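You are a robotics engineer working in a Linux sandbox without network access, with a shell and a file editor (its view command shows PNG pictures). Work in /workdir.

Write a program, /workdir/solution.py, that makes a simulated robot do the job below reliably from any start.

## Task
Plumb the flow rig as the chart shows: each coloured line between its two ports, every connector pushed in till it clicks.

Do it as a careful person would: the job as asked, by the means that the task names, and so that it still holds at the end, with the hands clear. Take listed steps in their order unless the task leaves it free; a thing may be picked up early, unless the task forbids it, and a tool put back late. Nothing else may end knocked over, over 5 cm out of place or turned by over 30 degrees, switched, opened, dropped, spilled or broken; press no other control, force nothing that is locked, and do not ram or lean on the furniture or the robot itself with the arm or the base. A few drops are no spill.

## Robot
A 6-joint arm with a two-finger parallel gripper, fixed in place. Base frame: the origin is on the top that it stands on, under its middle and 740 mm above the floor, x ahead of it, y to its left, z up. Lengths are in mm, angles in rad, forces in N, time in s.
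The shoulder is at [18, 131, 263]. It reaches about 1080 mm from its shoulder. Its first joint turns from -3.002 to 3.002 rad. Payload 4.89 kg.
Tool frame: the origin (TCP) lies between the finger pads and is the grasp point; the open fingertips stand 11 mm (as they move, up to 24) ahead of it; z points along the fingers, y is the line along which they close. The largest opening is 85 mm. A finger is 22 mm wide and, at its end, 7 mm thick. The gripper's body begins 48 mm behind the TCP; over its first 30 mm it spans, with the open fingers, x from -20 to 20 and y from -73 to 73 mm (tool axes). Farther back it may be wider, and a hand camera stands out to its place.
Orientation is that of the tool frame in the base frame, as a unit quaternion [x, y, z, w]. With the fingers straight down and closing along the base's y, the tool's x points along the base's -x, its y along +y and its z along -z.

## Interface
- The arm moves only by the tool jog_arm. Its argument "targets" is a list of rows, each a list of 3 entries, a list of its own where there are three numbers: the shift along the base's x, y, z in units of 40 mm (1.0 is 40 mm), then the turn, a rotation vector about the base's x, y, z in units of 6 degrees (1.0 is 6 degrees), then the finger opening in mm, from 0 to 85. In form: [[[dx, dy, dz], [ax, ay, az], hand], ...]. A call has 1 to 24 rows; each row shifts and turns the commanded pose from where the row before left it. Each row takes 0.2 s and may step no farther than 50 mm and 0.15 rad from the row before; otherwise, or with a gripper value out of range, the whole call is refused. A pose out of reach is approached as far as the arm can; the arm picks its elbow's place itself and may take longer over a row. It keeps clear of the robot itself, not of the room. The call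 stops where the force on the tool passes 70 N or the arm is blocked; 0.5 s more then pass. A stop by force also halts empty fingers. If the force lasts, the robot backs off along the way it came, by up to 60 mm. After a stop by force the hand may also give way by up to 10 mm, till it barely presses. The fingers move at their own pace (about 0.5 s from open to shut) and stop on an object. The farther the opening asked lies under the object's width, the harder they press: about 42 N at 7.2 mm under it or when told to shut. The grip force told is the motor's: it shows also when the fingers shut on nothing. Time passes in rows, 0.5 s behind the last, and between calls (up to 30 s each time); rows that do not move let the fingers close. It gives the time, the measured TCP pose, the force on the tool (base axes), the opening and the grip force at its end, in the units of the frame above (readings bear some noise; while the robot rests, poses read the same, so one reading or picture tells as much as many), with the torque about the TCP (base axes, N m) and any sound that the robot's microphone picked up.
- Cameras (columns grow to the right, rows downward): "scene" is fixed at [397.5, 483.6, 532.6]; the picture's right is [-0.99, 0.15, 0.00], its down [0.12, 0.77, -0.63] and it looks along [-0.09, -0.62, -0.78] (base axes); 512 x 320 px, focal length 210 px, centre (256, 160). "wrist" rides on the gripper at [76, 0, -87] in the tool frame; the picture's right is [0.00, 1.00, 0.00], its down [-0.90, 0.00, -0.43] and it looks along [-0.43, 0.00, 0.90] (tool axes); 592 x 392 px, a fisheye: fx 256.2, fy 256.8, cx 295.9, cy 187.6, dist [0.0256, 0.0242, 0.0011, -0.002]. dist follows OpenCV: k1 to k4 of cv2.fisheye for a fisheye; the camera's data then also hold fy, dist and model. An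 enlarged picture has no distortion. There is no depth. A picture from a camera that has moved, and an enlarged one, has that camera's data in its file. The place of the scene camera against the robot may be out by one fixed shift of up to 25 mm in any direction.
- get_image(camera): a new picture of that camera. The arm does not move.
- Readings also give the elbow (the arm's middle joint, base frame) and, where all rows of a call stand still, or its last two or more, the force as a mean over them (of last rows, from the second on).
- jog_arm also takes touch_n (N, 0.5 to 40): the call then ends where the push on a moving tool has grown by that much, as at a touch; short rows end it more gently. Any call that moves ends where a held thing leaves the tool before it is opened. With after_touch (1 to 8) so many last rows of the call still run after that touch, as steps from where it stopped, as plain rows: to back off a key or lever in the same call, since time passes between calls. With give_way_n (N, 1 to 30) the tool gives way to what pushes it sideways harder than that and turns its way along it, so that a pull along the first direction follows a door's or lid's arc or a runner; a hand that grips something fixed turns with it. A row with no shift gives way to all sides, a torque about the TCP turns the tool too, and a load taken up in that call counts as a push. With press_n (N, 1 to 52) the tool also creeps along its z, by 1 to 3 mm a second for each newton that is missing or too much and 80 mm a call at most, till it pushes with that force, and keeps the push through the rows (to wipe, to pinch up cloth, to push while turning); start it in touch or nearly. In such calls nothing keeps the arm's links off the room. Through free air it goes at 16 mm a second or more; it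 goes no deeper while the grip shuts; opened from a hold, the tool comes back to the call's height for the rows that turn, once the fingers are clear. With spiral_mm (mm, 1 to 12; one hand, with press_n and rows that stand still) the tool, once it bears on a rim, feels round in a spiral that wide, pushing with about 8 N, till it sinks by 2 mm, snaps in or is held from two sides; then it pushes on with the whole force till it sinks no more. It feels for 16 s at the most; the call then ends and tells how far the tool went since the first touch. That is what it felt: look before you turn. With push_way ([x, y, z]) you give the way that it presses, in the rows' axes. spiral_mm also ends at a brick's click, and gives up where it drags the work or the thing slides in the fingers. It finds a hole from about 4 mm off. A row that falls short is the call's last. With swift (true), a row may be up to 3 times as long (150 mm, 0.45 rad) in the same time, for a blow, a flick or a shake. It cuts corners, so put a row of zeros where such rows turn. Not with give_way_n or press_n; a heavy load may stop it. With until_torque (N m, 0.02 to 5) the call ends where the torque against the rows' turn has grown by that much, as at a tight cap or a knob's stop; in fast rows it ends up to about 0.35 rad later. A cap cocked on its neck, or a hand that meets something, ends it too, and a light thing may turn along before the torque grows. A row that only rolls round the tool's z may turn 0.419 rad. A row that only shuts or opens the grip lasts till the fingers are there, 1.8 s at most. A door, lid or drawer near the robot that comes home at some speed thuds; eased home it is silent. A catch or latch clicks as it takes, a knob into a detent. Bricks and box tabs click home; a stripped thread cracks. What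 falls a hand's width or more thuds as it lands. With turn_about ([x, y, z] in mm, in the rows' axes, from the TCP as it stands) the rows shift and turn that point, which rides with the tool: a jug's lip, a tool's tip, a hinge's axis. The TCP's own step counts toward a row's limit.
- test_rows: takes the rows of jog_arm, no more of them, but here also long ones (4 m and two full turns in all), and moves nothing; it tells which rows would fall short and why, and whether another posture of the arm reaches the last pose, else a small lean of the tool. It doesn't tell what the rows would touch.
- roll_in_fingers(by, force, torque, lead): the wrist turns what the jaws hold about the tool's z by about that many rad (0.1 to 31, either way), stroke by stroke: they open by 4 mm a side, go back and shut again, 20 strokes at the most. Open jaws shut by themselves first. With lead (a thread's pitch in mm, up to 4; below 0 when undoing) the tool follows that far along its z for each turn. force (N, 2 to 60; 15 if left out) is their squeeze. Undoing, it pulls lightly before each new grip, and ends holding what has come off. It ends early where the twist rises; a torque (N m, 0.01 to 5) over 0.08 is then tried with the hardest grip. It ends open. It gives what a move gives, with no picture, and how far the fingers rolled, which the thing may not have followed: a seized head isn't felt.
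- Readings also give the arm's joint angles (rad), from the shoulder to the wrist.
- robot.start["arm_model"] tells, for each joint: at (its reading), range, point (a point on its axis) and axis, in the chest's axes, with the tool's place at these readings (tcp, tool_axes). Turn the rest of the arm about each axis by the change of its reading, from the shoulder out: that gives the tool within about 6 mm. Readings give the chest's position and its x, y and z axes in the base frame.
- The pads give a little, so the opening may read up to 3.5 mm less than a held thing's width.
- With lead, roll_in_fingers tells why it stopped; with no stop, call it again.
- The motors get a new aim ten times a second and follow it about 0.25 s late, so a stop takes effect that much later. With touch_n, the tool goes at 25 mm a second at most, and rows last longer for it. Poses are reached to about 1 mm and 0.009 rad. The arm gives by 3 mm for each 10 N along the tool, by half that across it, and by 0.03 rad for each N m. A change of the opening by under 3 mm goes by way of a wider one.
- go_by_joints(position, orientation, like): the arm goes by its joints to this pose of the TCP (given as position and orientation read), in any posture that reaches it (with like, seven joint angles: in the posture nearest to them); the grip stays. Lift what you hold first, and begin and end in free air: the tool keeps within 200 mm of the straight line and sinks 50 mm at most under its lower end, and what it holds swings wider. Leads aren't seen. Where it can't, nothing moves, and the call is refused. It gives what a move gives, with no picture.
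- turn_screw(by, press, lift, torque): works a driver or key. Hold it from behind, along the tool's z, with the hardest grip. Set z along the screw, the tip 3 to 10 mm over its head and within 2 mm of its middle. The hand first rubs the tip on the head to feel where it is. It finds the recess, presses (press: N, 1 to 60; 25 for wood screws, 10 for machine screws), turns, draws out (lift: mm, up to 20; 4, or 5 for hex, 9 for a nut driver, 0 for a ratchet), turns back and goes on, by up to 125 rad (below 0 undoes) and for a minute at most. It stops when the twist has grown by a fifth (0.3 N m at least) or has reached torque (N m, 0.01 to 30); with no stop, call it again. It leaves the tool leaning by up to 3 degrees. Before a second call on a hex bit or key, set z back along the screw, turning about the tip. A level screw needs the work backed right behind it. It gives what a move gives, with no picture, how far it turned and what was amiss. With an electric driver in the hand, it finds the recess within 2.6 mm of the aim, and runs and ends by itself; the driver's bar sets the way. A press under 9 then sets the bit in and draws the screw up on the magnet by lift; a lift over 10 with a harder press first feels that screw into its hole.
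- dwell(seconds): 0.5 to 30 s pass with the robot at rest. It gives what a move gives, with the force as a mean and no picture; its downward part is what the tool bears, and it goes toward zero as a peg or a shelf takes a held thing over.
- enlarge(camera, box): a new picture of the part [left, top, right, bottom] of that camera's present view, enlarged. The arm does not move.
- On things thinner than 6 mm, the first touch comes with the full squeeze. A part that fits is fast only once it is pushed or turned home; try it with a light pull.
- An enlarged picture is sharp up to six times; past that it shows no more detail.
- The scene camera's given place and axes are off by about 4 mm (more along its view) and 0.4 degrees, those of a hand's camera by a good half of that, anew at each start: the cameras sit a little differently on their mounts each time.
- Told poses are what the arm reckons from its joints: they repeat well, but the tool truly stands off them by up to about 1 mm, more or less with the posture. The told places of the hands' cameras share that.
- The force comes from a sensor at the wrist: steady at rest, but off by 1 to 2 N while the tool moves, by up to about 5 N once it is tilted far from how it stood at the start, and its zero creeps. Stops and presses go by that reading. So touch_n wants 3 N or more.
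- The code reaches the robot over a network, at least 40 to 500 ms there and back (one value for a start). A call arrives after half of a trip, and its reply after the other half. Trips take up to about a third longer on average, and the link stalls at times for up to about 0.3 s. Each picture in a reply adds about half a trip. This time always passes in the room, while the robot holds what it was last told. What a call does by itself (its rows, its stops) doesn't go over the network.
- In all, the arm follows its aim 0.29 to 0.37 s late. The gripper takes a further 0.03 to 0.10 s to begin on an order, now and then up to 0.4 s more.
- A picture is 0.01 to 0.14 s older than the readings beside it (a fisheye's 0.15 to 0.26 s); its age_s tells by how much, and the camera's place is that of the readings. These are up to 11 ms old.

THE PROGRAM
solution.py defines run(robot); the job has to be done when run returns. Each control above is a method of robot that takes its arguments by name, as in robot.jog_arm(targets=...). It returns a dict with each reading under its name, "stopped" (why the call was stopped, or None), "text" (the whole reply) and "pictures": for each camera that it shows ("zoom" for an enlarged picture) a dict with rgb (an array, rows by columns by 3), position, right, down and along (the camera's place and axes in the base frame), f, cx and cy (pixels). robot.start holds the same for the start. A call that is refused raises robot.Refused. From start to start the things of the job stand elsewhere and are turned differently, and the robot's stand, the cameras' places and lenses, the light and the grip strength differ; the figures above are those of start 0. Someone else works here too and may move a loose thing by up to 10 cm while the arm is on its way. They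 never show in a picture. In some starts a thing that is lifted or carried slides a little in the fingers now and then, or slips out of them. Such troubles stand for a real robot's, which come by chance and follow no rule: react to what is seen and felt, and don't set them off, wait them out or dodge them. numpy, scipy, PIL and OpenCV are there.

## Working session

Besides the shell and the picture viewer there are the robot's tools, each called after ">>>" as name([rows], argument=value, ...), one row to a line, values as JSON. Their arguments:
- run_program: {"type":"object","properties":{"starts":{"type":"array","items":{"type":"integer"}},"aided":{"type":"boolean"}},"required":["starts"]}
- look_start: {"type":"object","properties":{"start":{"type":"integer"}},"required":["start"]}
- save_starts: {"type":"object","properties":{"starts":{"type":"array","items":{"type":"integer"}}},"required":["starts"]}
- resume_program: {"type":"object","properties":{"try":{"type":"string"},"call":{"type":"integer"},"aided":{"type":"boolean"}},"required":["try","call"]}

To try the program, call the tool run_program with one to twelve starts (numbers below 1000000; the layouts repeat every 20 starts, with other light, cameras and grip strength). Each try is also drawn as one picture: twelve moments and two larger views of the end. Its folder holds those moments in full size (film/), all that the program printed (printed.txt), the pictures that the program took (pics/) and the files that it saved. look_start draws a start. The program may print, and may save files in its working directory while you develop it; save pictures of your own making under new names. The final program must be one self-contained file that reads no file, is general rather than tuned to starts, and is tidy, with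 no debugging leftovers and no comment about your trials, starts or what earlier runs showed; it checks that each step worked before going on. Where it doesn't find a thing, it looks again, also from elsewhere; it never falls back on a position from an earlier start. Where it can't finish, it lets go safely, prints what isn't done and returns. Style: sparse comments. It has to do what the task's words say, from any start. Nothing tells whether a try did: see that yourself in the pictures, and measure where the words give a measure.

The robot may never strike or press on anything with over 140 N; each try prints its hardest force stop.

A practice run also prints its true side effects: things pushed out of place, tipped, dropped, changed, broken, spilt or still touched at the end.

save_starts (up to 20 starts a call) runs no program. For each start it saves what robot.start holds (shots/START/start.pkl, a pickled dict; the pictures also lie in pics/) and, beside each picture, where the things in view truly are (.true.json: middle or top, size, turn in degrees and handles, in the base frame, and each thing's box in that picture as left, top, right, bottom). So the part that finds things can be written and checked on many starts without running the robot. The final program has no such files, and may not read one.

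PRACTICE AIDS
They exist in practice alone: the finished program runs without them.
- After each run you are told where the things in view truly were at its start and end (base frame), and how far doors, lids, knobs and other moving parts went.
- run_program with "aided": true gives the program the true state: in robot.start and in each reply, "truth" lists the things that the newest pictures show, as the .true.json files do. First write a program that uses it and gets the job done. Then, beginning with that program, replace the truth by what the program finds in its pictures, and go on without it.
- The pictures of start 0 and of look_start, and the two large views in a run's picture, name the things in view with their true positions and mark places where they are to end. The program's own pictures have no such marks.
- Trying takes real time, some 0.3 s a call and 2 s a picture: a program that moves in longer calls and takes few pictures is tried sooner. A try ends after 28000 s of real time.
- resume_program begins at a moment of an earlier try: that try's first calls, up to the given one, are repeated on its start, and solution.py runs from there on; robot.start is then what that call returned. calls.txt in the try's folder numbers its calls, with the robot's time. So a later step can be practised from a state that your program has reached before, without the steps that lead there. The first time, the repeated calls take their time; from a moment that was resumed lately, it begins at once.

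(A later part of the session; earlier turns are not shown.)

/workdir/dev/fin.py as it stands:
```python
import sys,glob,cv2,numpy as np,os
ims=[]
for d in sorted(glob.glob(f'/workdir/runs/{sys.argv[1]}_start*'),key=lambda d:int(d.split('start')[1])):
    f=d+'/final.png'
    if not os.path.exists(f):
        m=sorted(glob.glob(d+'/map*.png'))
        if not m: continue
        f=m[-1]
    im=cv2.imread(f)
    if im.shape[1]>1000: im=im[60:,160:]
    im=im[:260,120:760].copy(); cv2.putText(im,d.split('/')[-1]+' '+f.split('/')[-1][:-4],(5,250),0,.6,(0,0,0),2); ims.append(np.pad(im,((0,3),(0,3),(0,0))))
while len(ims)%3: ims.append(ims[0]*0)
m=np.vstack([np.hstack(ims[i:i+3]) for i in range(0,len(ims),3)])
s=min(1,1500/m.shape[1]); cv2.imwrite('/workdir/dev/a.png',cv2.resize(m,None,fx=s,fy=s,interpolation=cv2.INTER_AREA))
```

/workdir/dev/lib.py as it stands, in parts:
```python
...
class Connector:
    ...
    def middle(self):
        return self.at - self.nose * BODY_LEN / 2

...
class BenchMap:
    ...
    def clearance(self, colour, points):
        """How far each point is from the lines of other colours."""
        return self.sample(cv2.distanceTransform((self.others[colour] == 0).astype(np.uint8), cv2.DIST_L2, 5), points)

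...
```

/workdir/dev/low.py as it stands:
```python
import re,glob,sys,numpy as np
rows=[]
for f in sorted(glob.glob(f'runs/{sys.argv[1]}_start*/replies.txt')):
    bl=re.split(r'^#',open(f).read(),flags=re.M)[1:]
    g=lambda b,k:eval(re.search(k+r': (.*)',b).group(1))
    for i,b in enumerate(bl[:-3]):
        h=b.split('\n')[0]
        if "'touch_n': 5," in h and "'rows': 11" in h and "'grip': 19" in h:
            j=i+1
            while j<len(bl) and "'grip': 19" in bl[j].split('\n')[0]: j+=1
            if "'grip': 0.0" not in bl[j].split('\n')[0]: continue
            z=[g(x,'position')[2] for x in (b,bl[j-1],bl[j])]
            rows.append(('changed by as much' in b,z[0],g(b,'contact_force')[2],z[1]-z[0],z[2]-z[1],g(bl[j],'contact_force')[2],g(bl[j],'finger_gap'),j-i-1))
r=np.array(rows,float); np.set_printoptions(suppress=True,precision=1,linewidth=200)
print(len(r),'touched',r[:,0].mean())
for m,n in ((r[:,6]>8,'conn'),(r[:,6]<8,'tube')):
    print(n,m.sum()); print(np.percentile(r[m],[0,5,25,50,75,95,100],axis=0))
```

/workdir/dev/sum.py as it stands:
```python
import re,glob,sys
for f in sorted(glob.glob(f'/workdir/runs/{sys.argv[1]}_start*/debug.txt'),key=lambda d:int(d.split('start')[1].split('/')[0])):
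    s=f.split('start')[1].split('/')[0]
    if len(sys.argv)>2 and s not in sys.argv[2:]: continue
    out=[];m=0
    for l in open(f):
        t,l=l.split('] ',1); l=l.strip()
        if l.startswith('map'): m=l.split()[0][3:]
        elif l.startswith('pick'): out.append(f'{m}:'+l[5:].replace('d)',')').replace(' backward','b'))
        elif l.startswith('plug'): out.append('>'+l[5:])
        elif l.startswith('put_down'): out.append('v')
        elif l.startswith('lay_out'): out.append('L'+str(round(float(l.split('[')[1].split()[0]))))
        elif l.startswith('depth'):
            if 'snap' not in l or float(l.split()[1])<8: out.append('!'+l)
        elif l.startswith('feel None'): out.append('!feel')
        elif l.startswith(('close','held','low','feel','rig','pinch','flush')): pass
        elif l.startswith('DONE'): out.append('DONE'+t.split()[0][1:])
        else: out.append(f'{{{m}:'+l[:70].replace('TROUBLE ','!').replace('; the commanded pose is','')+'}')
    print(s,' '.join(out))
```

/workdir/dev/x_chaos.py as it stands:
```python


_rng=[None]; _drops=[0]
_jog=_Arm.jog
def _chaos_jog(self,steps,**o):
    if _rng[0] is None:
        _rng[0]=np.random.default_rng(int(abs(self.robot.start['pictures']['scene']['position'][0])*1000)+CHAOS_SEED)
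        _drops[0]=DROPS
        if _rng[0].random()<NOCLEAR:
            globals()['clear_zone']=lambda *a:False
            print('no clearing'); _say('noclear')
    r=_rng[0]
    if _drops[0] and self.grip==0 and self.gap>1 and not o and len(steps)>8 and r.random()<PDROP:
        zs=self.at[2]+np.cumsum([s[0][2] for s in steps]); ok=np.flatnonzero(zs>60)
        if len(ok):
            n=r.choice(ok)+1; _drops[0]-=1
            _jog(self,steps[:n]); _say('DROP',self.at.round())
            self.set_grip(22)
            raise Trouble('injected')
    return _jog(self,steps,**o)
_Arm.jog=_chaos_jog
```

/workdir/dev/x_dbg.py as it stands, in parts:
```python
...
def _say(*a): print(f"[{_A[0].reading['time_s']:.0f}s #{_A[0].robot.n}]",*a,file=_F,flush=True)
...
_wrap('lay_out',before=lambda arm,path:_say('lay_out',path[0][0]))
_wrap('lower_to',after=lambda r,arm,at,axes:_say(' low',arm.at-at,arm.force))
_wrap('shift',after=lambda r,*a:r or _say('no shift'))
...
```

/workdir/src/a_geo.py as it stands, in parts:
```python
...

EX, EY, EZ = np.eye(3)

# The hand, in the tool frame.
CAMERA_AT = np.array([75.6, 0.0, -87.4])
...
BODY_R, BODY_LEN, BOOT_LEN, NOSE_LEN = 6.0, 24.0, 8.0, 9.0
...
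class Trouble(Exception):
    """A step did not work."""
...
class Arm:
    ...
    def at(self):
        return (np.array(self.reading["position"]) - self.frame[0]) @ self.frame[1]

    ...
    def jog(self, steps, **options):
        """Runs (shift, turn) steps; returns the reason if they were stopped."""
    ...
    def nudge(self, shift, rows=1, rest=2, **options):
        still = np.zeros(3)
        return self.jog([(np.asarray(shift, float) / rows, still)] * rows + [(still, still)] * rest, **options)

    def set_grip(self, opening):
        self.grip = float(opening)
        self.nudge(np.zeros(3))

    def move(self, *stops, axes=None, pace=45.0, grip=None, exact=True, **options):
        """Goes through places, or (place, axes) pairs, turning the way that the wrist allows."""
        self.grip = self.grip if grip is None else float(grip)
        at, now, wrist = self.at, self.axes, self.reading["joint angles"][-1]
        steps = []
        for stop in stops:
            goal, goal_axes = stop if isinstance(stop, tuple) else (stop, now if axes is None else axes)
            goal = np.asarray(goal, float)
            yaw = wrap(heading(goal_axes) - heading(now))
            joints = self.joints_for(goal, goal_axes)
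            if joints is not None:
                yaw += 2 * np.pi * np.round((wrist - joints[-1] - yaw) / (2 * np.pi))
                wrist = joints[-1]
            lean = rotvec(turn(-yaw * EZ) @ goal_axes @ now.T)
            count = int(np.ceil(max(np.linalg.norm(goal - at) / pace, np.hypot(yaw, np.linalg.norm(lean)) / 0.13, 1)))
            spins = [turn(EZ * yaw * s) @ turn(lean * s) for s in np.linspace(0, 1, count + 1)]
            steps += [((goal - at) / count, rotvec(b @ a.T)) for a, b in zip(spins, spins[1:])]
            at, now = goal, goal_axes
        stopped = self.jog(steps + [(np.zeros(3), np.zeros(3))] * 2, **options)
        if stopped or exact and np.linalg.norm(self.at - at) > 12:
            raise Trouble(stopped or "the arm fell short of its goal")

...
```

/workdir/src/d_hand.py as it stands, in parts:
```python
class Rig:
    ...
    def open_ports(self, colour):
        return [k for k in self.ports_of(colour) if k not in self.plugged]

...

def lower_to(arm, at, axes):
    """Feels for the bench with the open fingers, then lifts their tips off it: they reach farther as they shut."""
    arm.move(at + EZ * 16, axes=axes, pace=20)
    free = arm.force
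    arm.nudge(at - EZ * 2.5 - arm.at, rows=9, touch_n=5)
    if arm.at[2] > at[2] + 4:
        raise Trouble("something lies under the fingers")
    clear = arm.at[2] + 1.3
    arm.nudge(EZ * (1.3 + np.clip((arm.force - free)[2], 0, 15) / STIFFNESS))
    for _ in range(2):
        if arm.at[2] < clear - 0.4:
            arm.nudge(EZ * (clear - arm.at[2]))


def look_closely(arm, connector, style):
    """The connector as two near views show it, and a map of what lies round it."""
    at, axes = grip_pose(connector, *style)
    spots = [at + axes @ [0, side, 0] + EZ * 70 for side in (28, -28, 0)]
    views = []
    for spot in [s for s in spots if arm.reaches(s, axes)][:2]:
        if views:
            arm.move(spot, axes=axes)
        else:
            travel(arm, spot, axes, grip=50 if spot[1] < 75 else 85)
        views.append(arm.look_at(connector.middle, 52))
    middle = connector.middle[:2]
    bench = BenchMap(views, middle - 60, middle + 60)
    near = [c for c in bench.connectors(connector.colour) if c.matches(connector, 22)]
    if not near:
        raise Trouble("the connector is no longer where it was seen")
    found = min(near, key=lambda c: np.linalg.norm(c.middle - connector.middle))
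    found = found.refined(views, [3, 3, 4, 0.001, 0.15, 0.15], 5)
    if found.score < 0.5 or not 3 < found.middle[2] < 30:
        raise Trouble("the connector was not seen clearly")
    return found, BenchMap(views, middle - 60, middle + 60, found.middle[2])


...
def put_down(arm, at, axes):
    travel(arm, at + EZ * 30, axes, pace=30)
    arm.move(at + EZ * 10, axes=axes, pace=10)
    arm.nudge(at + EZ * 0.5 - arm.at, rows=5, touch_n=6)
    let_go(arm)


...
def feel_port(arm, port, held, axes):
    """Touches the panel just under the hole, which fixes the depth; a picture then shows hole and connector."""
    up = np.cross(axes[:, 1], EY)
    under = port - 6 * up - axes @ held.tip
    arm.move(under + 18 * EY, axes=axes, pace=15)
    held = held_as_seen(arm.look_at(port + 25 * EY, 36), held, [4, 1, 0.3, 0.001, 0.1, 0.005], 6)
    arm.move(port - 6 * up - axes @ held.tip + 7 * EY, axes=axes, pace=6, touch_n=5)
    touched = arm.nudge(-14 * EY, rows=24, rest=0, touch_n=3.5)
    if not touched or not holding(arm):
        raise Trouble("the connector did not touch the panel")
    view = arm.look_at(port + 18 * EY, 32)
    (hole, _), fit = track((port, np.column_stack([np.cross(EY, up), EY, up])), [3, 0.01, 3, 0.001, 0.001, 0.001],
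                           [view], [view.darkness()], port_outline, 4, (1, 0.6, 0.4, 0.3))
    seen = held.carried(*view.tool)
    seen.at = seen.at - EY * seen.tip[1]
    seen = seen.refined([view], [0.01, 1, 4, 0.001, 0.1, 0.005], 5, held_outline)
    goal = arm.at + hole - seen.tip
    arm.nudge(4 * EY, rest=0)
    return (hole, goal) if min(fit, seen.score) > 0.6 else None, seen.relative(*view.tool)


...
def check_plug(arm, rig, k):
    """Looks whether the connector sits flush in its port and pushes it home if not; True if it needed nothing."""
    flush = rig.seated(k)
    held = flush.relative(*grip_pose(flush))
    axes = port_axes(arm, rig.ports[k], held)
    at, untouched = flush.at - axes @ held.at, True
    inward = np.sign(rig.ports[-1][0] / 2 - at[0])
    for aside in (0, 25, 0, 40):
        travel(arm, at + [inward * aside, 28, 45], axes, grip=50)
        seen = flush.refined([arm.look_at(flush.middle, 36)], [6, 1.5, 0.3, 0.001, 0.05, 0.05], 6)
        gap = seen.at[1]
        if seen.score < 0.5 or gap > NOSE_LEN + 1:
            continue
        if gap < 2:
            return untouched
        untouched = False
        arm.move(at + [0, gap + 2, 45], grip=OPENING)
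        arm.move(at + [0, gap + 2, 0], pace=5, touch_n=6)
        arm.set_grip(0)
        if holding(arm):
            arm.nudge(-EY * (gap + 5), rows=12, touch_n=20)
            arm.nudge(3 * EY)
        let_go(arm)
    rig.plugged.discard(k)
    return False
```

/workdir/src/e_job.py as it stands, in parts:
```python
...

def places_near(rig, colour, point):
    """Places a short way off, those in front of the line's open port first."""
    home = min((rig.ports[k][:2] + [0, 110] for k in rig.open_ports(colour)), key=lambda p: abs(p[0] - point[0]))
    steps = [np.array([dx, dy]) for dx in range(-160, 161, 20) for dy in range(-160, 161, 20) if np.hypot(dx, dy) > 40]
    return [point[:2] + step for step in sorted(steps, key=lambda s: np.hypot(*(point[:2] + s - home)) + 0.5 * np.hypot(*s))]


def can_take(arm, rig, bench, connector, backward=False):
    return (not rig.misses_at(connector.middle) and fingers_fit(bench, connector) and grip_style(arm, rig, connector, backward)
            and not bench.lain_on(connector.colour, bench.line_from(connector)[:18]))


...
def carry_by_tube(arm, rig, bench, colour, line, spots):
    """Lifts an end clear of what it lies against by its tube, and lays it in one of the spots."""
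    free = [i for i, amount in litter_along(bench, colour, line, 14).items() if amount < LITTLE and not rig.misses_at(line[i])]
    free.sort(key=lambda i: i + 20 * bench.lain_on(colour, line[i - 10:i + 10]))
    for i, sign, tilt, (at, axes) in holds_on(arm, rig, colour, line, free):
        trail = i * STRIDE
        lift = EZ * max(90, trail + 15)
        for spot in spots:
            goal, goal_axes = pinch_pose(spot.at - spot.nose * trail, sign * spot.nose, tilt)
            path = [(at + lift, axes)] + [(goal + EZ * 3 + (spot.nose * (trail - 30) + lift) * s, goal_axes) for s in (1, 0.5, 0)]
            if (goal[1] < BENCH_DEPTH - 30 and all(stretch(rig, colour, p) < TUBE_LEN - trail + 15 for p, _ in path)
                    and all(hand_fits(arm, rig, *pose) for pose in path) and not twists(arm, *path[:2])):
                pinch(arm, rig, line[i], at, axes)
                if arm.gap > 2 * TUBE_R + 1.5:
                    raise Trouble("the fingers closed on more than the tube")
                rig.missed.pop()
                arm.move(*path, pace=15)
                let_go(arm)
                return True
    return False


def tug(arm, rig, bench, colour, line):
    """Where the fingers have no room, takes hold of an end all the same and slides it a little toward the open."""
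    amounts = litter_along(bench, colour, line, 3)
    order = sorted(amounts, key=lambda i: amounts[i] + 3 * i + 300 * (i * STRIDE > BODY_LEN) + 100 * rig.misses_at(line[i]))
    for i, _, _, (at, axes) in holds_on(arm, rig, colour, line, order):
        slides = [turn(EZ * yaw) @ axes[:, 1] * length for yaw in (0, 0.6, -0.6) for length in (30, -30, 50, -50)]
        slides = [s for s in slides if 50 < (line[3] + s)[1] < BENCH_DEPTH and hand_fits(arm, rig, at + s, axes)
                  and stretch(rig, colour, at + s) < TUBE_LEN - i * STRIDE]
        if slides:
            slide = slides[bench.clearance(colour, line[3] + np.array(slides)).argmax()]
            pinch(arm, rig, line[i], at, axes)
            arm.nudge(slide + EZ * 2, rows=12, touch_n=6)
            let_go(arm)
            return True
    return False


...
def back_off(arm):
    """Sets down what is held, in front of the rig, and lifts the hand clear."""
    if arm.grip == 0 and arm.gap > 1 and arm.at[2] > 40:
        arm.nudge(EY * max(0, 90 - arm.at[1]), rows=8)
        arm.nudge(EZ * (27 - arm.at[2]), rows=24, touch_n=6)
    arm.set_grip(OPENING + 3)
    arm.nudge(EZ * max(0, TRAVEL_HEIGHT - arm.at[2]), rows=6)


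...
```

View /workdir/dev/a.png

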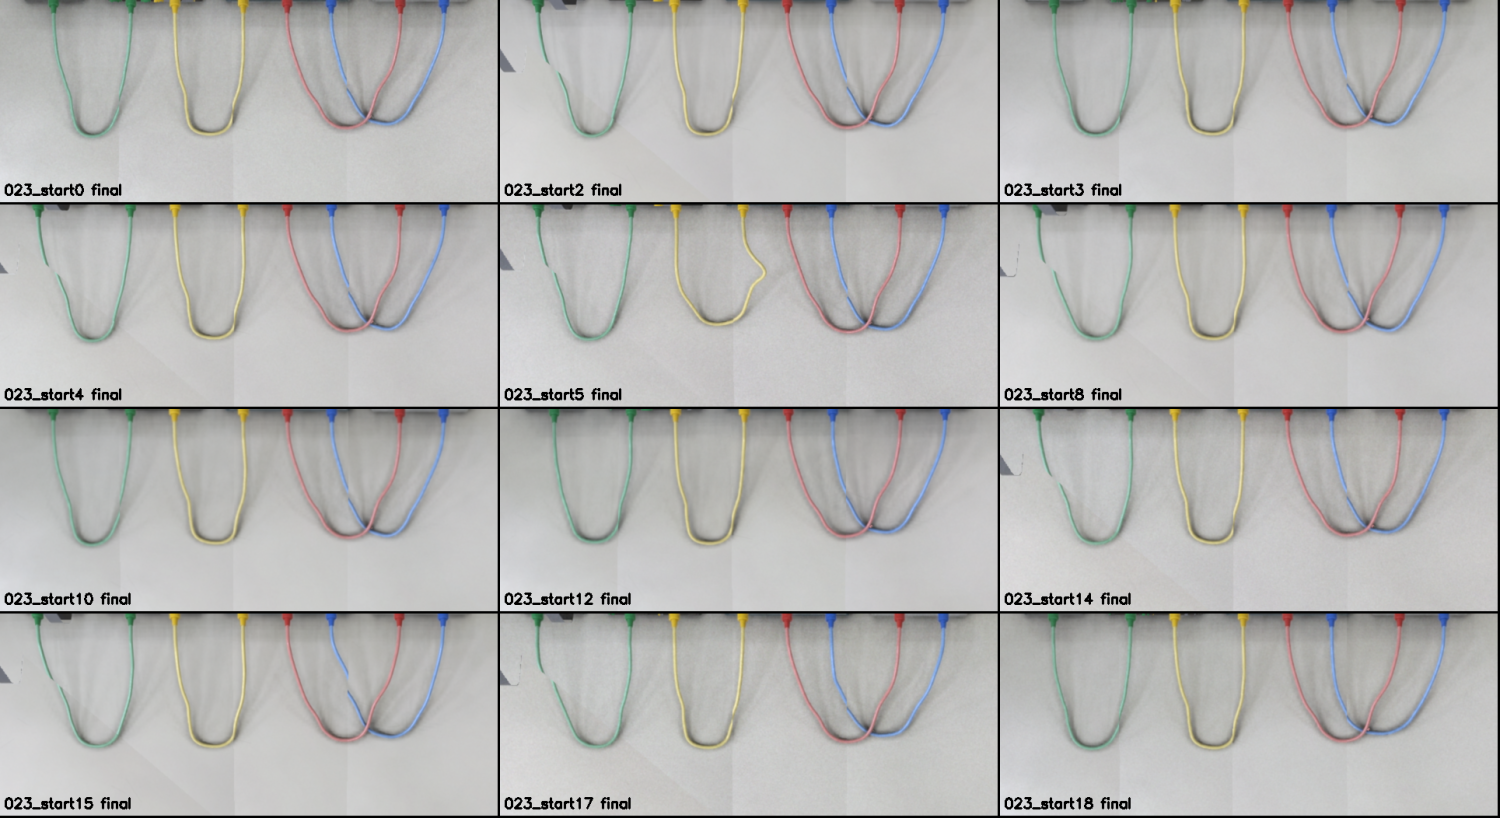

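```bash
cd /workdir && python3 - <<'E'
p='src/d_hand.py'; s=open(p).read()
def rep(a,b):
    global s
    assert a in s,a
    s=s.replace(a,b)
rep('''def lower_to(arm, at, axes):''','''def lower_to(arm, at, axes, leeway=4):''')
rep('''    arm.nudge(at - EZ * 2.5 - arm.at, rows=9, touch_n=5)
    if arm.at[2] > at[2] + 4:
''','''    arm.jog([((at + EZ * 6 - arm.at) / 6, STILL)] * 6 + [(-0.6 * EZ, STILL)] * 14 + [(STILL, STILL)] * 2, touch_n=5)
    if arm.at[2] > at[2] + leeway:
''')
rep('''        raise Trouble("the connector was not seen clearly")
''','''        raise Trouble("the connector was not seen clearly")
    found.at = found.at + EZ * max(0, BODY_R - 0.5 - found.middle[2])
''')
rep('''    lower_to(arm, at, axes)
    arm.set_grip(0)
    if arm.gap < 0.5:''','''    lower_to(arm, at, axes, leeway=8)
    arm.set_grip(0)
    if arm.gap < 0.5:''')
rep('''    arm.nudge(at + EZ * 0.5 - arm.at, rows=5, touch_n=6)''','''    arm.nudge(at + EZ * 2.5 - arm.at, rows=8, touch_n=6)''')
rep('''    touched = arm.nudge(-14 * EY, rows=24, rest=0, touch_n=3.5)
''','''    touched = any(arm.nudge(-13 * EY, rows=22, touch_n=3.5) for _ in range(2))
''')
rep("        if gap < 2:","        if gap < 1.7:")
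open(p,'w').write(s)

p='src/a_geo.py'; s=open(p).read()
rep("EX, EY, EZ = np.eye(3)\n","EX, EY, EZ = np.eye(3)\nSTILL = np.zeros(3)\n")
rep('''        still = np.zeros(3)
        return self.jog([(np.asarray(shift, float) / rows, still)] * rows + [(still, still)] * rest, **options)''','''        return self.jog([(shift / rows, STILL)] * rows + [(STILL, STILL)] * rest, **options)''')
rep("        self.nudge(np.zeros(3))","        self.nudge(STILL)")
rep("steps + [(np.zeros(3), np.zeros(3))] * 2","steps + [(STILL, STILL)] * 2")
open(p,'w').write(s)

p='src/e_job.py'; s=open(p).read()
old=s[s.index('def places_near('):s.index('def can_take(')]
rep(old,'''def places_near(rig, bench, colour, point):
    """Places a short way off, those in the open and near the line's port first."""
    home = min((rig.ports[k][:2] + [0, 110] for k in rig.open_ports(colour)), key=lambda p: abs(p[0] - point[0]))
    steps = np.array([step for step in product(range(-160, 161, 20), repeat=2) if np.hypot(*step) > 40])
    places = point[:2] + steps
    costs = np.hypot(*(places - home).T) + 0.5 * np.hypot(*steps.T) - 3 * np.minimum(bench.clearance(colour, places), 50)
    return places[costs.argsort()]


''')
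s=s.replace("places_near(rig, colour,","places_near(rig, bench, colour,")
rep("goal + EZ * 3 + (spot","goal + EZ * 6 + (spot")
rep('''            arm.nudge(slide + EZ * 2, rows=12, touch_n=6)
''','''            arm.nudge(3 * EZ)
            arm.nudge(slide, rows=12, touch_n=6)
''')
rep("EZ * (27 - arm.at[2])","EZ * (30 - arm.at[2])")
open(p,'w').write(s)
p='dev/x_dbg.py'; s=open(p).read()
rep("lambda r,arm,at,axes:_say(' low'","lambda r,arm,at,axes,**k:_say(' low'")
open(p,'w').write(s)
p='dev/low.py'; s=open(p).read()
rep("'rows': 11","'rows': 22")
open(p,'w').write(s)
E
cat > dev/x_c1.py <<'E'
CHAOS_SEED,DROPS,PDROP,NOCLEAR=3,4,0.22,0.2
E
dev/mk.sh dev/x_log.py dev/x_dbg.py dev/x_chaos.py dev/x_c1.py; python3 dev/off.py 2>&1 | sed 's/np.float64//g; s/array//g' | grep -v "^02" | tail -12
```

```text
   pick [([218., 153.])]
   lay [ 90.  25. 410.]
   plug [None, 0]
  -> True 0.2
   pinch [([423., 137.,   0.]), ([423., 137.,  23.])]
   move [([423., 137., 134.]), ([485., 177., 140.]), ([485., 210.,  85.]), ([485., 243.,  29.])]
   let_go []
  -> True 1.0
   pinch [([341., 175.,   0.]), ([341., 175.,  23.])]
   move [([341., 175., 126.]), ([281., 140., 132.]), ([281., 169.,  81.]), ([281., 198.,  29.])]
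   let_go []
  -> True 0.8
```

>>> run_program(starts=[5,18,1,6,7,9,11,13,16,19,12,17])

```text
start 5: the program ran to its end; ended at 621 s after 410 calls; force stops 0; side effects: none; picture: runs/024_start5/film.png
truly, at the start (base frame, mm): blue line middle [160.0, 555.0, 3.0]; blue luer connector middle [252.0, 509.0, 6.0], turned -129.0 degrees; blue luer connector middle [224.0, 475.0, 6.0], turned -129.0 degrees; red line middle [-42.0, 503.0, 3.0]; red luer connector middle [52.0, 461.0, 6.0], turned -127.0 degrees; red luer connector middle [26.0, 425.0, 6.0], turned -126.0 degrees; yellow line middle [273.0, 645.0, 3.0]; yellow luer connector middle [375.0, 628.0, 6.0], turned -112.0 degrees; yellow luer connector middle [358.0, 587.0, 6.0], turned -112.0 degrees; green line middle [77.0, 445.0, 3.0]; green luer connector middle [178.0, 425.0, 6.0], turned -113.0 degrees; green luer connector middle [161.0, 385.0, 6.0], turned -113.0 degrees
truly, at the end (base frame, mm): blue line middle [307.0, 609.0, 24.0]; blue luer connector middle [423.0, 595.0, 45.0], turned -134.0 degrees; blue luer connector middle [321.0, 493.0, 45.0], turned -135.0 degrees; red line middle [273.0, 575.0, 27.0]; red luer connector middle [285.0, 457.0, 45.0], turned 45.0 degrees; red luer connector middle [387.0, 560.0, 45.0], turned 46.0 degrees; yellow line middle [149.0, 457.0, 23.0]; yellow luer connector middle [250.0, 422.0, 45.0], turned -135.0 degrees; yellow luer connector middle [183.0, 355.0, 45.0], turned -135.0 degrees; green line middle [42.0, 349.0, 25.0]; green luer connector middle [147.0, 319.0, 45.0], turned -135.0 degrees; green luer connector middle [73.0, 245.0, 45.0], turned -135.0 degrees; plumbing chart middle [404.0, 220.0,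 193.0], turned -133.0 degrees
Looking again: injected
All lines are plugged as the chart shows.

start 18: the program ran to its end; ended at 863 s after 506 calls; force stops 0; side effects: none; picture: runs/024_start18/film.png
truly, at the start (base frame, mm): blue line middle [761.0, 10.0, 4.0]; blue luer connector middle [775.0, -92.0, 6.0], turned 172.0 degrees; blue luer connector middle [731.0, -86.0, 6.0], turned 172.0 degrees; red line middle [641.0, 103.0, 3.0]; yellow line middle [848.0, 1.0, 3.0]; yellow luer connector middle [877.0, -98.0, 6.0], turned -176.0 degrees; yellow luer connector middle [833.0, -101.0, 6.0], turned -176.0 degrees; green line middle [727.0, 112.0, 3.0]; plumbing chart middle [738.0, -394.0, 193.0], turned 178.0 degrees
truly, at the end (base frame, mm): blue line middle [896.0, -38.0, 22.0]; blue luer connector middle [970.0, -128.0, 45.0], turned -180.0 degrees; blue luer connector middle [825.0, -128.0, 45.0], turned 180.0 degrees; red line middle [848.0, -37.0, 27.0]; red luer connector middle [775.0, -128.0, 45.0], turned 0.0 degrees; red luer connector middle [920.0, -128.0, 45.0], turned 0.0 degrees; yellow line middle [678.0, -33.0, 23.0]; yellow luer connector middle [725.0, -128.0, 45.0], turned -180.0 degrees; yellow luer connector middle [630.0, -128.0, 45.0], turned -180.0 degrees; green line middle [540.0, -35.0, 24.0]; green luer connector middle [580.0, -128.0, 45.0], turned -180.0 degrees; green luer connector middle [475.0, -128.0, 45.0], turned 180.0 degrees; plumbing chart middle [738.0, -394.0, 193.0], turned 178.0 degrees
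no clearing
Looking again: injected
Looking again: injected
Looking again: injected
Looking again: injected
All lines are plugged as the chart shows.

start 1: the program ran to its end; ended at 790 s after 465 calls; force stops 0; side effects: none; picture: runs/024_start1/film.png
truly, at the start (base frame, mm): blue line middle [855.0, 33.0, 3.0]; red line middle [560.0, 47.0, 4.0]; red luer connector middle [575.0, -54.0, 6.0], turned 178.0 degrees; red luer connector middle [529.0, -52.0, 6.0], turned 173.0 degrees; yellow line middle [962.0, 6.0, 3.0]; green line middle [600.0, 20.0, 3.0]; green luer connector middle [674.0, -50.0, 6.0], turned -147.0 degrees; green luer connector middle [638.0, -75.0, 6.0], turned -146.0 degrees
truly, at the end (base frame, mm): blue line middle [898.0, -37.0, 24.0]; blue luer connector middle [970.0, -129.0, 45.0], turned -180.0 degrees; blue luer connector middle [825.0, -129.0, 45.0], turned 180.0 degrees; red line middle [847.0, -37.0, 26.0]; red luer connector middle [775.0, -129.0, 45.0], turned 0.0 degrees; red luer connector middle [920.0, -129.0, 45.0], turned 1.0 degrees; yellow line middle [676.0, -33.0, 23.0]; yellow luer connector middle [725.0, -129.0, 45.0], turned -180.0 degrees; yellow luer connector middle [630.0, -129.0, 45.0], turned 180.0 degrees; green line middle [528.0, -33.0, 24.0]; green luer connector middle [580.0, -129.0, 45.0], turned 180.0 degrees; green luer connector middle [475.0, -129.0, 44.0], turned 180.0 degrees; plumbing chart middle [735.0, -381.0, 193.0], turned 174.0 degrees
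Looking again: injected
Looking again: injected
Looking again: injected
Looking again: injected
All lines are plugged as the chart shows.

start 6: the program ran to its end; ended at 961 s after 575 calls; force stops 0; side effects: none; picture: runs/024_start6/film.png
truly, at the start (base frame, mm): blue line middle [767.0, 28.0, 3.0]; blue luer connector middle [791.0, -71.0, 6.0], turned -179.0 degrees; blue luer connector middle [747.0, -72.0, 6.0], turned -179.0 degrees; red line middle [563.0, 103.0, 4.0]; red luer connector middle [566.0, 1.0, 6.0], turned 6.0 degrees; red luer connector middle [531.0, 14.0, 7.0], turned -29.0 degrees; yellow line middle [842.0, 32.0, 3.0]; yellow luer connector middle [900.0, -53.0, 6.0], turned -158.0 degrees; yellow luer connector middle [859.0, -69.0, 6.0], turned -158.0 degrees; green line middle [639.0, 54.0, 3.0]; plumbing chart middle [666.0, -387.0, 193.0], turned 179.0 degrees
truly, at the end (base frame, mm): blue line middle [898.0, -37.0, 24.0]; blue luer connector middle [970.0, -128.0, 45.0], turned -180.0 degrees; blue luer connector middle [825.0, -128.0, 45.0], turned -180.0 degrees; red line middle [850.0, -37.0, 26.0]; red luer connector middle [775.0, -128.0, 45.0], turned 0.0 degrees; red luer connector middle [920.0, -128.0, 45.0], turned 0.0 degrees; yellow line middle [672.0, -34.0, 22.0]; yellow luer connector middle [725.0, -128.0, 45.0], turned 179.0 degrees; yellow luer connector middle [630.0, -128.0, 45.0], turned -180.0 degrees; green line middle [526.0, -32.0, 25.0]; green luer connector middle [580.0, -128.0, 45.0], turned -179.0 degrees; green luer connector middle [475.0, -128.0, 45.0], turned 180.0 degrees; plumbing chart middle [666.0, -387.0, 193.0], turned 179.0 degrees
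Looking again: injected
Looking again: stopped in row 8: the held thing left the tool; the commanded pose is now the measured one
Looking again: injected
Looking again: stopped in row 8: the held thing left the tool; the commanded pose is now the measured one
Looking again: stopped in row 11: the held thing left the tool; the commanded pose is now the measured one
Looking again: injected
Looking again: injected
Looking again: stopped in row 10: the held thing left the tool; the commanded pose is now the measured one
All lines are plugged as the chart shows.

start 7: the program ran to its end; ended at 959 s after 545 calls; force stops 0; side effects: none; picture: runs/024_start7/film.png
truly, at the start (base frame, mm): blue line middle [172.0, 533.0, 3.0]; blue luer connector middle [277.0, 547.0, 6.0], turned -95.0 degrees; blue luer connector middle [265.0, 489.0, 6.0], turned -100.0 degrees; red line middle [33.0, 385.0, 3.0]; red luer connector middle [78.0, 292.0, 6.0], turned -166.0 degrees; red luer connector middle [35.0, 282.0, 6.0], turned -166.0 degrees; yellow line middle [247.0, 693.0, 3.0]; yellow luer connector middle [348.0, 676.0, 6.0], turned -112.0 degrees; yellow luer connector middle [332.0, 635.0, 6.0], turned -112.0 degrees; green line middle [145.0, 550.0, 5.0]; green luer connector middle [195.0, 460.0, 6.0], turned -159.0 degrees; green luer connector middle [150.0, 447.0, 6.0], turned -169.0 degrees
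truly, at the end (base frame, mm): blue line middle [308.0, 609.0, 24.0]; blue luer connector middle [423.0, 595.0, 45.0], turned -135.0 degrees; blue luer connector middle [321.0, 493.0, 45.0], turned -135.0 degrees; red line middle [286.0, 560.0, 37.0]; red luer connector middle [285.0, 457.0, 45.0], turned 45.0 degrees; red luer connector middle [388.0, 560.0, 45.0], turned 45.0 degrees; yellow line middle [149.0, 457.0, 23.0]; yellow luer connector middle [250.0, 422.0, 45.0], turned -135.0 degrees; yellow luer connector middle [183.0, 355.0, 45.0], turned -135.0 degrees; green line middle [42.0, 349.0, 25.0]; green luer connector middle [147.0, 319.0, 45.0], turned -135.0 degrees; green luer connector middle [73.0, 245.0, 45.0], turned -135.0 degrees; plumbing chart middle [421.0, 248.0, 193.0], turned -140.0 degrees
Looking again: injected
Looking again: injected
Looking again: injected
Looking again: injected
All lines are plugged as the chart shows.

start 9: the program ran to its end; ended at 819 s after 504 calls; force stops 0; side effects: none; picture: runs/024_start9/film.png
truly, at the start (base frame, mm): blue line middle [145.0, 592.0, 3.0]; blue luer connector middle [246.0, 577.0, 6.0], turned -111.0 degrees; blue luer connector middle [231.0, 536.0, 6.0], turned -111.0 degrees; red line middle [61.0, 420.0, 3.0]; red luer connector middle [138.0, 351.0, 6.0], turned -144.0 degrees; red luer connector middle [103.0, 325.0, 6.0], turned -144.0 degrees; yellow line middle [350.0, 728.0, 3.0]; yellow luer connector middle [410.0, 644.0, 6.0], turned -157.0 degrees; yellow luer connector middle [369.0, 627.0, 6.0], turned -157.0 degrees; green line middle [62.0, 563.0, 3.0]; green luer connector middle [159.0, 528.0, 6.0], turned -122.0 degrees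; green luer connector middle [136.0, 491.0, 6.0], turned -122.0 degrees; plumbing chart middle [392.0, 192.0, 193.0], turned -133.0 degrees
truly, at the end (base frame, mm): blue line middle [307.0, 609.0, 24.0]; blue luer connector middle [423.0, 595.0, 45.0], turned -135.0 degrees; blue luer connector middle [321.0, 493.0, 45.0], turned -135.0 degrees; red line middle [273.0, 576.0, 24.0]; red luer connector middle [388.0, 560.0, 45.0], turned -135.0 degrees; red luer connector middle [285.0, 457.0, 45.0], turned -135.0 degrees; yellow line middle [148.0, 456.0, 26.0]; yellow luer connector middle [183.0, 355.0, 44.0], turned 45.0 degrees; yellow luer connector middle [250.0, 422.0, 45.0], turned 45.0 degrees; green line middle [42.0, 349.0, 25.0]; green luer connector middle [147.0, 319.0, 45.0], turned -135.0 degrees; green luer connector middle [73.0, 245.0, 45.0], turned -135.0 degrees; plumbing chart middle [392.0, 192.0, 193.0], turned -133.0 degrees
Looking again: injected
Looking again: injected
Looking again: injected
Looking again: injected
All lines are plugged as the chart shows.

start 11: the program ran to its end; ended at 780 s after 491 calls; force stops 0; side effects: none; picture: runs/024_start11/film.png
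truly, at the start (base frame, mm): blue line middle [212.0, 586.0, 3.0]; blue luer connector middle [312.0, 563.0, 6.0], turned -115.0 degrees; blue luer connector middle [293.0, 524.0, 6.0], turned -115.0 degrees; red line middle [7.0, 457.0, 3.0]; red luer connector middle [70.0, 375.0, 6.0], turned -154.0 degrees; red luer connector middle [30.0, 356.0, 6.0], turned -154.0 degrees; yellow line middle [205.0, 713.0, 3.0]; yellow luer connector middle [275.0, 638.0, 6.0], turned -149.0 degrees; yellow luer connector middle [238.0, 616.0, 6.0], turned -149.0 degrees; green line middle [62.0, 543.0, 3.0]; green luer connector middle [159.0, 511.0, 6.0], turned -121.0 degrees; green luer connector middle [137.0, 473.0, 6.0], turned -121.0 degrees; plumbing chart middle [479.0, 257.0, 193.0], turned -138.0 degrees
truly, at the end (base frame, mm): blue line middle [307.0, 609.0, 24.0]; blue luer connector middle [423.0, 595.0, 45.0], turned -135.0 degrees; blue luer connector middle [321.0, 493.0, 45.0], turned -135.0 degrees; red line middle [271.0, 573.0, 24.0]; red luer connector middle [388.0, 560.0, 45.0], turned -135.0 degrees; red luer connector middle [285.0, 457.0, 45.0], turned -135.0 degrees; yellow line middle [150.0, 457.0, 26.0]; yellow luer connector middle [183.0, 355.0, 45.0], turned 45.0 degrees; yellow luer connector middle [250.0, 422.0, 45.0], turned 45.0 degrees; green line middle [42.0, 348.0, 23.0]; green luer connector middle [73.0, 245.0, 45.0], turned -135.0 degrees; plumbing chart middle [479.0, 257.0, 193.0], turned -138.0 degrees
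no clearing
Looking again: injected
Looking again: injected
Looking again: injected
Looking again: injected
All lines are plugged as the chart shows.

start 13: the program ran to its end; ended at 785 s after 498 calls; force stops 0; side effects: none; picture: runs/024_start13/film.png
truly, at the start (base frame, mm): blue line middle [847.0, 69.0, 3.0]; blue luer connector middle [861.0, -33.0, 6.0], turned 176.0 degrees; blue luer connector middle [818.0, -29.0, 6.0], turned 176.0 degrees; red line middle [462.0, 13.0, 3.0]; red luer connector middle [516.0, -75.0, 6.0], turned -161.0 degrees; red luer connector middle [474.0, -90.0, 6.0], turned -161.0 degrees; yellow line middle [900.0, 1.0, 3.0]; yellow luer connector middle [900.0, -100.0, 6.0], turned 173.0 degrees; yellow luer connector middle [857.0, -94.0, 6.0], turned 173.0 degrees; green line middle [722.0, 3.0, 3.0]; green luer connector middle [695.0, -97.0, 6.0], turned 152.0 degrees; green luer connector middle [656.0, -76.0, 6.0], turned 152.0 degrees; plumbing chart middle [817.0, -384.0, 193.0], turned 179.0 degrees
truly, at the end (base frame, mm): blue line middle [897.0, -37.0, 24.0]; blue luer connector middle [970.0, -129.0, 45.0], turned -180.0 degrees; blue luer connector middle [825.0, -129.0, 45.0], turned 180.0 degrees; red line middle [850.0, -36.0, 25.0]; red luer connector middle [920.0, -129.0, 45.0], turned -180.0 degrees; red luer connector middle [775.0, -129.0, 45.0], turned 179.0 degrees; yellow line middle [678.0, -43.0, 24.0]; yellow luer connector middle [630.0, -129.0, 45.0], turned 180.0 degrees; yellow luer connector middle [725.0, -129.0, 45.0], turned 179.0 degrees; green line middle [525.0, -34.0, 22.0]; green luer connector middle [580.0, -129.0, 45.0], turned 180.0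 degrees; green luer connector middle [475.0, -129.0, 45.0], turned 180.0 degrees; plumbing chart middle [817.0, -384.0, 193.0], turned 179.0 degrees
no clearing
Looking again: injected
Looking again: injected
Looking again: injected
Looking again: there is no room for the fingers
Looking again: injected
All lines are plugged as the chart shows.

start 16: the program ran to its end; ended at 906 s after 471 calls; force stops 0; side effects: none; picture: runs/024_start16/film.png
truly, at the start (base frame, mm): blue line middle [751.0, 73.0, 3.0]; blue luer connector middle [754.0, -30.0, 6.0], turned -166.0 degrees; red line middle [551.0, 34.0, 3.0]; red luer connector middle [597.0, -58.0, 6.0], turned -166.0 degrees; red luer connector middle [554.0, -68.0, 6.0], turned -166.0 degrees; yellow line middle [833.0, 29.0, 3.0]; green line middle [689.0, 52.0, 3.0]; green luer connector middle [712.0, -49.0, 6.0], turned -180.0 degrees; green luer connector middle [668.0, -49.0, 6.0], turned -180.0 degrees
truly, at the end (base frame, mm): blue line middle [898.0, -37.0, 23.0]; blue luer connector middle [970.0, -129.0, 44.0], turned -179.0 degrees; blue luer connector middle [825.0, -129.0, 45.0], turned -180.0 degrees; red line middle [847.0, -37.0, 24.0]; red luer connector middle [920.0, -129.0, 45.0], turned -179.0 degrees; red luer connector middle [775.0, -129.0, 45.0], turned -180.0 degrees; yellow line middle [677.0, -33.0, 24.0]; yellow luer connector middle [725.0, -129.0, 45.0], turned -179.0 degrees; yellow luer connector middle [630.0, -129.0, 45.0], turned -180.0 degrees; green line middle [528.0, -33.0, 22.0]; green luer connector middle [580.0, -128.0, 44.0], turned -180.0 degrees; green luer connector middle [475.0, -129.0, 45.0], turned -180.0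 degrees; plumbing chart middle [744.0, -411.0, 193.0], turned 176.0 degrees
no clearing
Looking again: injected
Looking again: injected
Looking again: injected
Looking again: injected
Looking again: there is no room for the fingers
All lines are plugged as the chart shows.

start 19: the program ran to its end; ended at 745 s after 482 calls; force stops 0; side effects: none; picture: runs/024_start19/film.png
truly, at the start (base frame, mm): blue line middle [177.0, 582.0, 3.0]; blue luer connector middle [246.0, 507.0, 6.0], turned -150.0 degrees; blue luer connector middle [208.0, 485.0, 6.0], turned -150.0 degrees; red line middle [-67.0, 400.0, 3.0]; red luer connector middle [34.0, 381.0, 6.0], turned -113.0 degrees; red luer connector middle [17.0, 341.0, 6.0], turned -113.0 degrees; yellow line middle [275.0, 727.0, 3.0]; yellow luer connector middle [313.0, 631.0, 6.0], turned -171.0 degrees; yellow luer connector middle [269.0, 624.0, 6.0], turned -171.0 degrees; green line middle [67.0, 489.0, 3.0]; green luer connector middle [135.0, 411.0, 6.0], turned -151.0 degrees; green luer connector middle [96.0, 390.0, 6.0], turned -151.0 degrees
truly, at the end (base frame, mm): blue line middle [307.0, 609.0, 24.0]; blue luer connector middle [423.0, 595.0, 45.0], turned -135.0 degrees; blue luer connector middle [321.0, 493.0, 45.0], turned -135.0 degrees; red line middle [273.0, 575.0, 24.0]; red luer connector middle [388.0, 560.0, 45.0], turned -135.0 degrees; red luer connector middle [285.0, 457.0, 45.0], turned -135.0 degrees; yellow line middle [145.0, 453.0, 25.0]; yellow luer connector middle [250.0, 422.0, 45.0], turned -135.0 degrees; yellow luer connector middle [183.0, 355.0, 45.0], turned -135.0 degrees; green line middle [43.0, 351.0, 25.0];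 green luer connector middle [73.0, 245.0, 45.0], turned -135.0 degrees; plumbing chart middle [444.0, 226.0, 193.0], turned -135.0 degrees
Looking again: injected
Looking again: injected
Looking again: injected
Looking again: injected
All lines are plugged as the chart shows.

start 12: the program ran to its end; ended at 732 s after 439 calls; force stops 0; side effects: none; picture: runs/024_start12/film.png
truly, at the start (base frame, mm): blue line middle [878.0, 11.0, 8.0]; red line middle [549.0, 97.0, 3.0]; red luer connector middle [579.0, -1.0, 6.0], turned -175.0 degrees; red luer connector middle [536.0, -5.0, 6.0], turned -175.0 degrees; yellow line middle [918.0, 106.0, 3.0]; green line middle [661.0, 0.0, 3.0]; plumbing chart middle [723.0, -382.0, 193.0], turned -180.0 degrees
truly, at the end (base frame, mm): blue line middle [898.0, -37.0, 24.0]; blue luer connector middle [825.0, -128.0, 45.0], turned 0.0 degrees; blue luer connector middle [970.0, -128.0, 44.0], turned 1.0 degrees; red line middle [847.0, -36.0, 23.0]; red luer connector middle [920.0, -128.0, 46.0], turned -180.0 degrees; red luer connector middle [775.0, -128.0, 44.0], turned -180.0 degrees; yellow line middle [676.0, -34.0, 32.0]; yellow luer connector middle [630.0, -128.0, 45.0], turned 167.0 degrees; yellow luer connector middle [725.0, -128.0, 45.0], turned -180.0 degrees; green line middle [529.0, -30.0, 33.0]; green luer connector middle [580.0, -128.0, 46.0], turned -179.0 degrees; green luer connector middle [475.0, -128.0, 46.0], turned 179.0 degrees; plumbing chart middle [723.0, -382.0, 193.0], turned -180.0 degrees
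no clearing
Looking again: injected
Looking again: injected
Looking again: injected
All lines are plugged as the chart shows.

start 17: the program ran to its end; ended at 1251 s after 721 calls; force stops 0; side effects: none; picture: runs/024_start17/film.png
truly, at the start (base frame, mm): blue line middle [131.0, 519.0, 4.0]; blue luer connector middle [233.0, 510.0, 6.0], turned -108.0 degrees; blue luer connector middle [220.0, 468.0, 6.0], turned -108.0 degrees; red line middle [-59.0, 387.0, 3.0]; red luer connector middle [41.0, 366.0, 6.0], turned -114.0 degrees; red luer connector middle [24.0, 326.0, 6.0], turned -114.0 degrees; yellow line middle [260.0, 634.0, 3.0]; yellow luer connector middle [349.0, 582.0, 6.0], turned -133.0 degrees; yellow luer connector middle [319.0, 550.0, 6.0], turned -133.0 degrees; green line middle [124.0, 516.0, 6.0]; green luer connector middle [154.0, 423.0, 7.0], turned 26.0 degrees; green luer connector middle [124.0, 417.0, 6.0], turned -5.0 degrees
truly, at the end (base frame, mm): blue line middle [323.0, 589.0, 24.0]; blue luer connector middle [321.0, 492.0, 45.0], turned 45.0 degrees; blue luer connector middle [423.0, 595.0, 45.0], turned 45.0 degrees; red line middle [266.0, 561.0, 36.0]; red luer connector middle [388.0, 560.0, 45.0], turned 45.0 degrees; red luer connector middle [285.0, 457.0, 45.0], turned -133.0 degrees; yellow line middle [151.0, 458.0, 21.0]; yellow luer connector middle [250.0, 422.0, 45.0], turned -135.0 degrees; yellow luer connector middle [183.0, 355.0, 45.0], turned -135.0 degrees; green line middle [43.0, 350.0, 26.0]; green luer connector middle [73.0, 245.0, 45.0], turned 44.0 degrees; plumbing chart middle [490.0, 268.0, 193.0], turned -137.0 degrees
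Looking again: something lies under the fingers
Looking again: injected
Looking again: injected
Looking again: the connector was not seen clearly
Looking again: injected
Looking again: injected
Looking again: there is no room for the fingers
All lines are plugged as the chart shows.
```

```bash
cd /workdir && python3 dev/fin.py 024; python3 dev/sum.py 024 12 17 6 5 | cut -c1-1500; python3 dev/low.py 024; grep -h flush runs/024_*/debug.txt | awk '{print $(NF-1)}' | sort -n | awk '{a[NR]=$1} END{print NR,a[1],a[int(NR*.05)],a[int(NR/2)],a[int(NR*.95)],a[NR]}'; grep flush runs/024_start12/debug.txt
```

```text
5 {1:tube r 98 77 True [-100.  156.]} {2:tube r 100 80 True [-44. 148.]} 3:G(160,50,-66) >0 4:G(144,99,-37) >1 5:Y(484,71,-67) L160 >3 6:Y(143,92,-126) >2 {6:DROP [155.  95. 114.]} {6:!injected} 7:Y(126,57,-121) >2 8:B(313,73,-84) >7 9:B(346,108,-148) >5 10:R(-107,123,-135) L315 >6 11:R(337,106,-138) >4 DONE619s
6 1:R(57,155,-118) v 2:R(-8,169,-23) v {2:DROP [-13. 172.  86.]} {2:!injected} 3:R(-15,145,-36) v 4:G(156,92,-86) >0 5:G(175,104,-29) >1 {5:!stopped in row 8: the held thing left the tool; the commanded } 6:G(154,90,-33) >1 {6:DROP [106.  95. 115.]} {6:!injected} 7:G(114,65,-46) >1 {7:!stopped in row 8: the held thing left the tool; the commanded } 8:G(116,57,-53) >1 9:Y(424,87,-68) L160 {9:!stopped in row 11: the held thing left the tool; the commanded} 10:Y(432,76,-87) L160 {10:DROP [160.  25. 410.]} {10:!injected} 11:Y(110,90,-160) L225 {11:DROP [225.  25. 409.]} {11:!injected} 12:Y(213,147,-7) L160 >3 13:Y(126,103,-132) >2 14:B(316,69,-89) >7 15:B(352,109,-148) >5 16:R(-88,108,-118) L316 >6 17:R(254,175,-178) >4 {17:!stopped in row 10: the held thing left the tool; the commanded} 18:R(258,135,-169) >4 DONE958s
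12 {0:noclear} 1:G(182,38,-105) L5 >1 2:G(-9,85,-116) >0 3:Y(457,142,-93) L160 {3:DROP [192.  95. 306.]} {3:!injected} 4:Y(160,120,-130) L160 {4:DROP [166.  70. 409.]} {4:!injected} 5:Y(126,112,-139) L160 >3 6:Y(171,103,-169) >2 7:B(358,68,-112) L440 {7:DROP [360.  75.  86.]} {7:!injected} 8:B(329,85,-151) L405 >7 9:B(336,120,-149) >5 10:R(61,136,-85) L420 >4 11:R(445,93,-54) >6 DONE729s
17 1:R(19,104,-69) v 2:R(57,119,-49) v 3:G(156,97,-141) L14 >1 4:G(-35,73,-127) {4:!something lies under the fingers} {5:tube g 99 80 True [ 24. 157.]} 6:G(-11,128,-145) >0 {7:tube b 97 47 True [349. 196.]} 8:Y(387,56,-89) L244 {8:DROP [387.  70. 350.]} {8:!injected} 9:Y(472,62,-50) L159 >3 {10:tube y 98 80 True [144. 163.]} 11:Y(115,134,-135) >2 12:B(302,114,-126) L404 {12:DROP [375.  38. 410.]} {12:!injected} 13:B(380,89,-24) L439 >5 14:B(332,323,100)b {14:!the connector was not seen clearly} {15:tube b 49 80 True [473. 207.]} 16:B(496,188,-39) >7 17:R(-39,111,-97) L304 {17:DROP [-38.  70. 365.]} {17:!injected} {18:DROP [ 46.  86. 108.]} {18:!injected} 19:R(-65,54,-130) L304 >6 {20:tube r 98 80 True [314. 163.]} 21:R(347,110,173) {21:!there is no room for the fingers} {22:tube r 96 80 True [418. 140.]} 23:R(309,93,-171) >4 {23:check 4 False False t 162} {23:check 6 False True t 165} 24:R(338,115,17) >4 DONE1248s
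178 touched 0.651685393258427
conn 154
[[ 0.  24.2 -0.6  0.9 -0.2 -0.8 11.5  1. ]
 [ 0.  24.7  0.3  1.  -0.1 -0.6 11.5  1. ]
 [ 0.  25.4  0.7  1.1 -0.1 -0.3 11.7  1. ]
 [ 1.  25.8  1.2  1.7  0.   0.1 12.   1. ]
 [ 1.  26.1  2.6  2.   0.   0.4 12.   2. ]
 [ 1.  27.   4.   2.9  0.2  0.8 12.1  3. ]
 [ 1.  28.8  4.6  3.3  1.1  1.6 12.1  3. ]]
tube 24
[[ 0.  22.7  0.1  1.  -0.3 -0.2  2.   1. ]
 [ 1.  23.5  0.3  1.  -0.3 -0.2  2.   1. ]
 [ 1.  23.9  0.6  1.1  0.   0.   2.4  1. ]
 [ 1.  24.2  0.9  1.3  0.   0.3  2.7  1. ]
 [ 1.  24.4  1.4  2.   0.   0.5  3.2  2. ]
 [ 1.  24.7  1.9  2.4  0.1  1.   3.3  2. ]
 [ 1.  26.7  3.2  2.4  0.8  1.3  3.3  2. ]]
115 -1.4 -0.6 0.2 1.1 3.3
[702s #416]  flush -1 0.6 0.97
[705s #418]  flush 104 0.5 0.99
[707s #420]  flush 154 0.2 0.97
[709s #422]  flush 250 -0.2 0.95
[712s #424]  flush 300 1.2 0.96
[714s #426]  flush 350 -0.0 0.96
[716s #428]  flush 445 0.1 0.97
[719s #430]  flush 495 1.2 0.94
```

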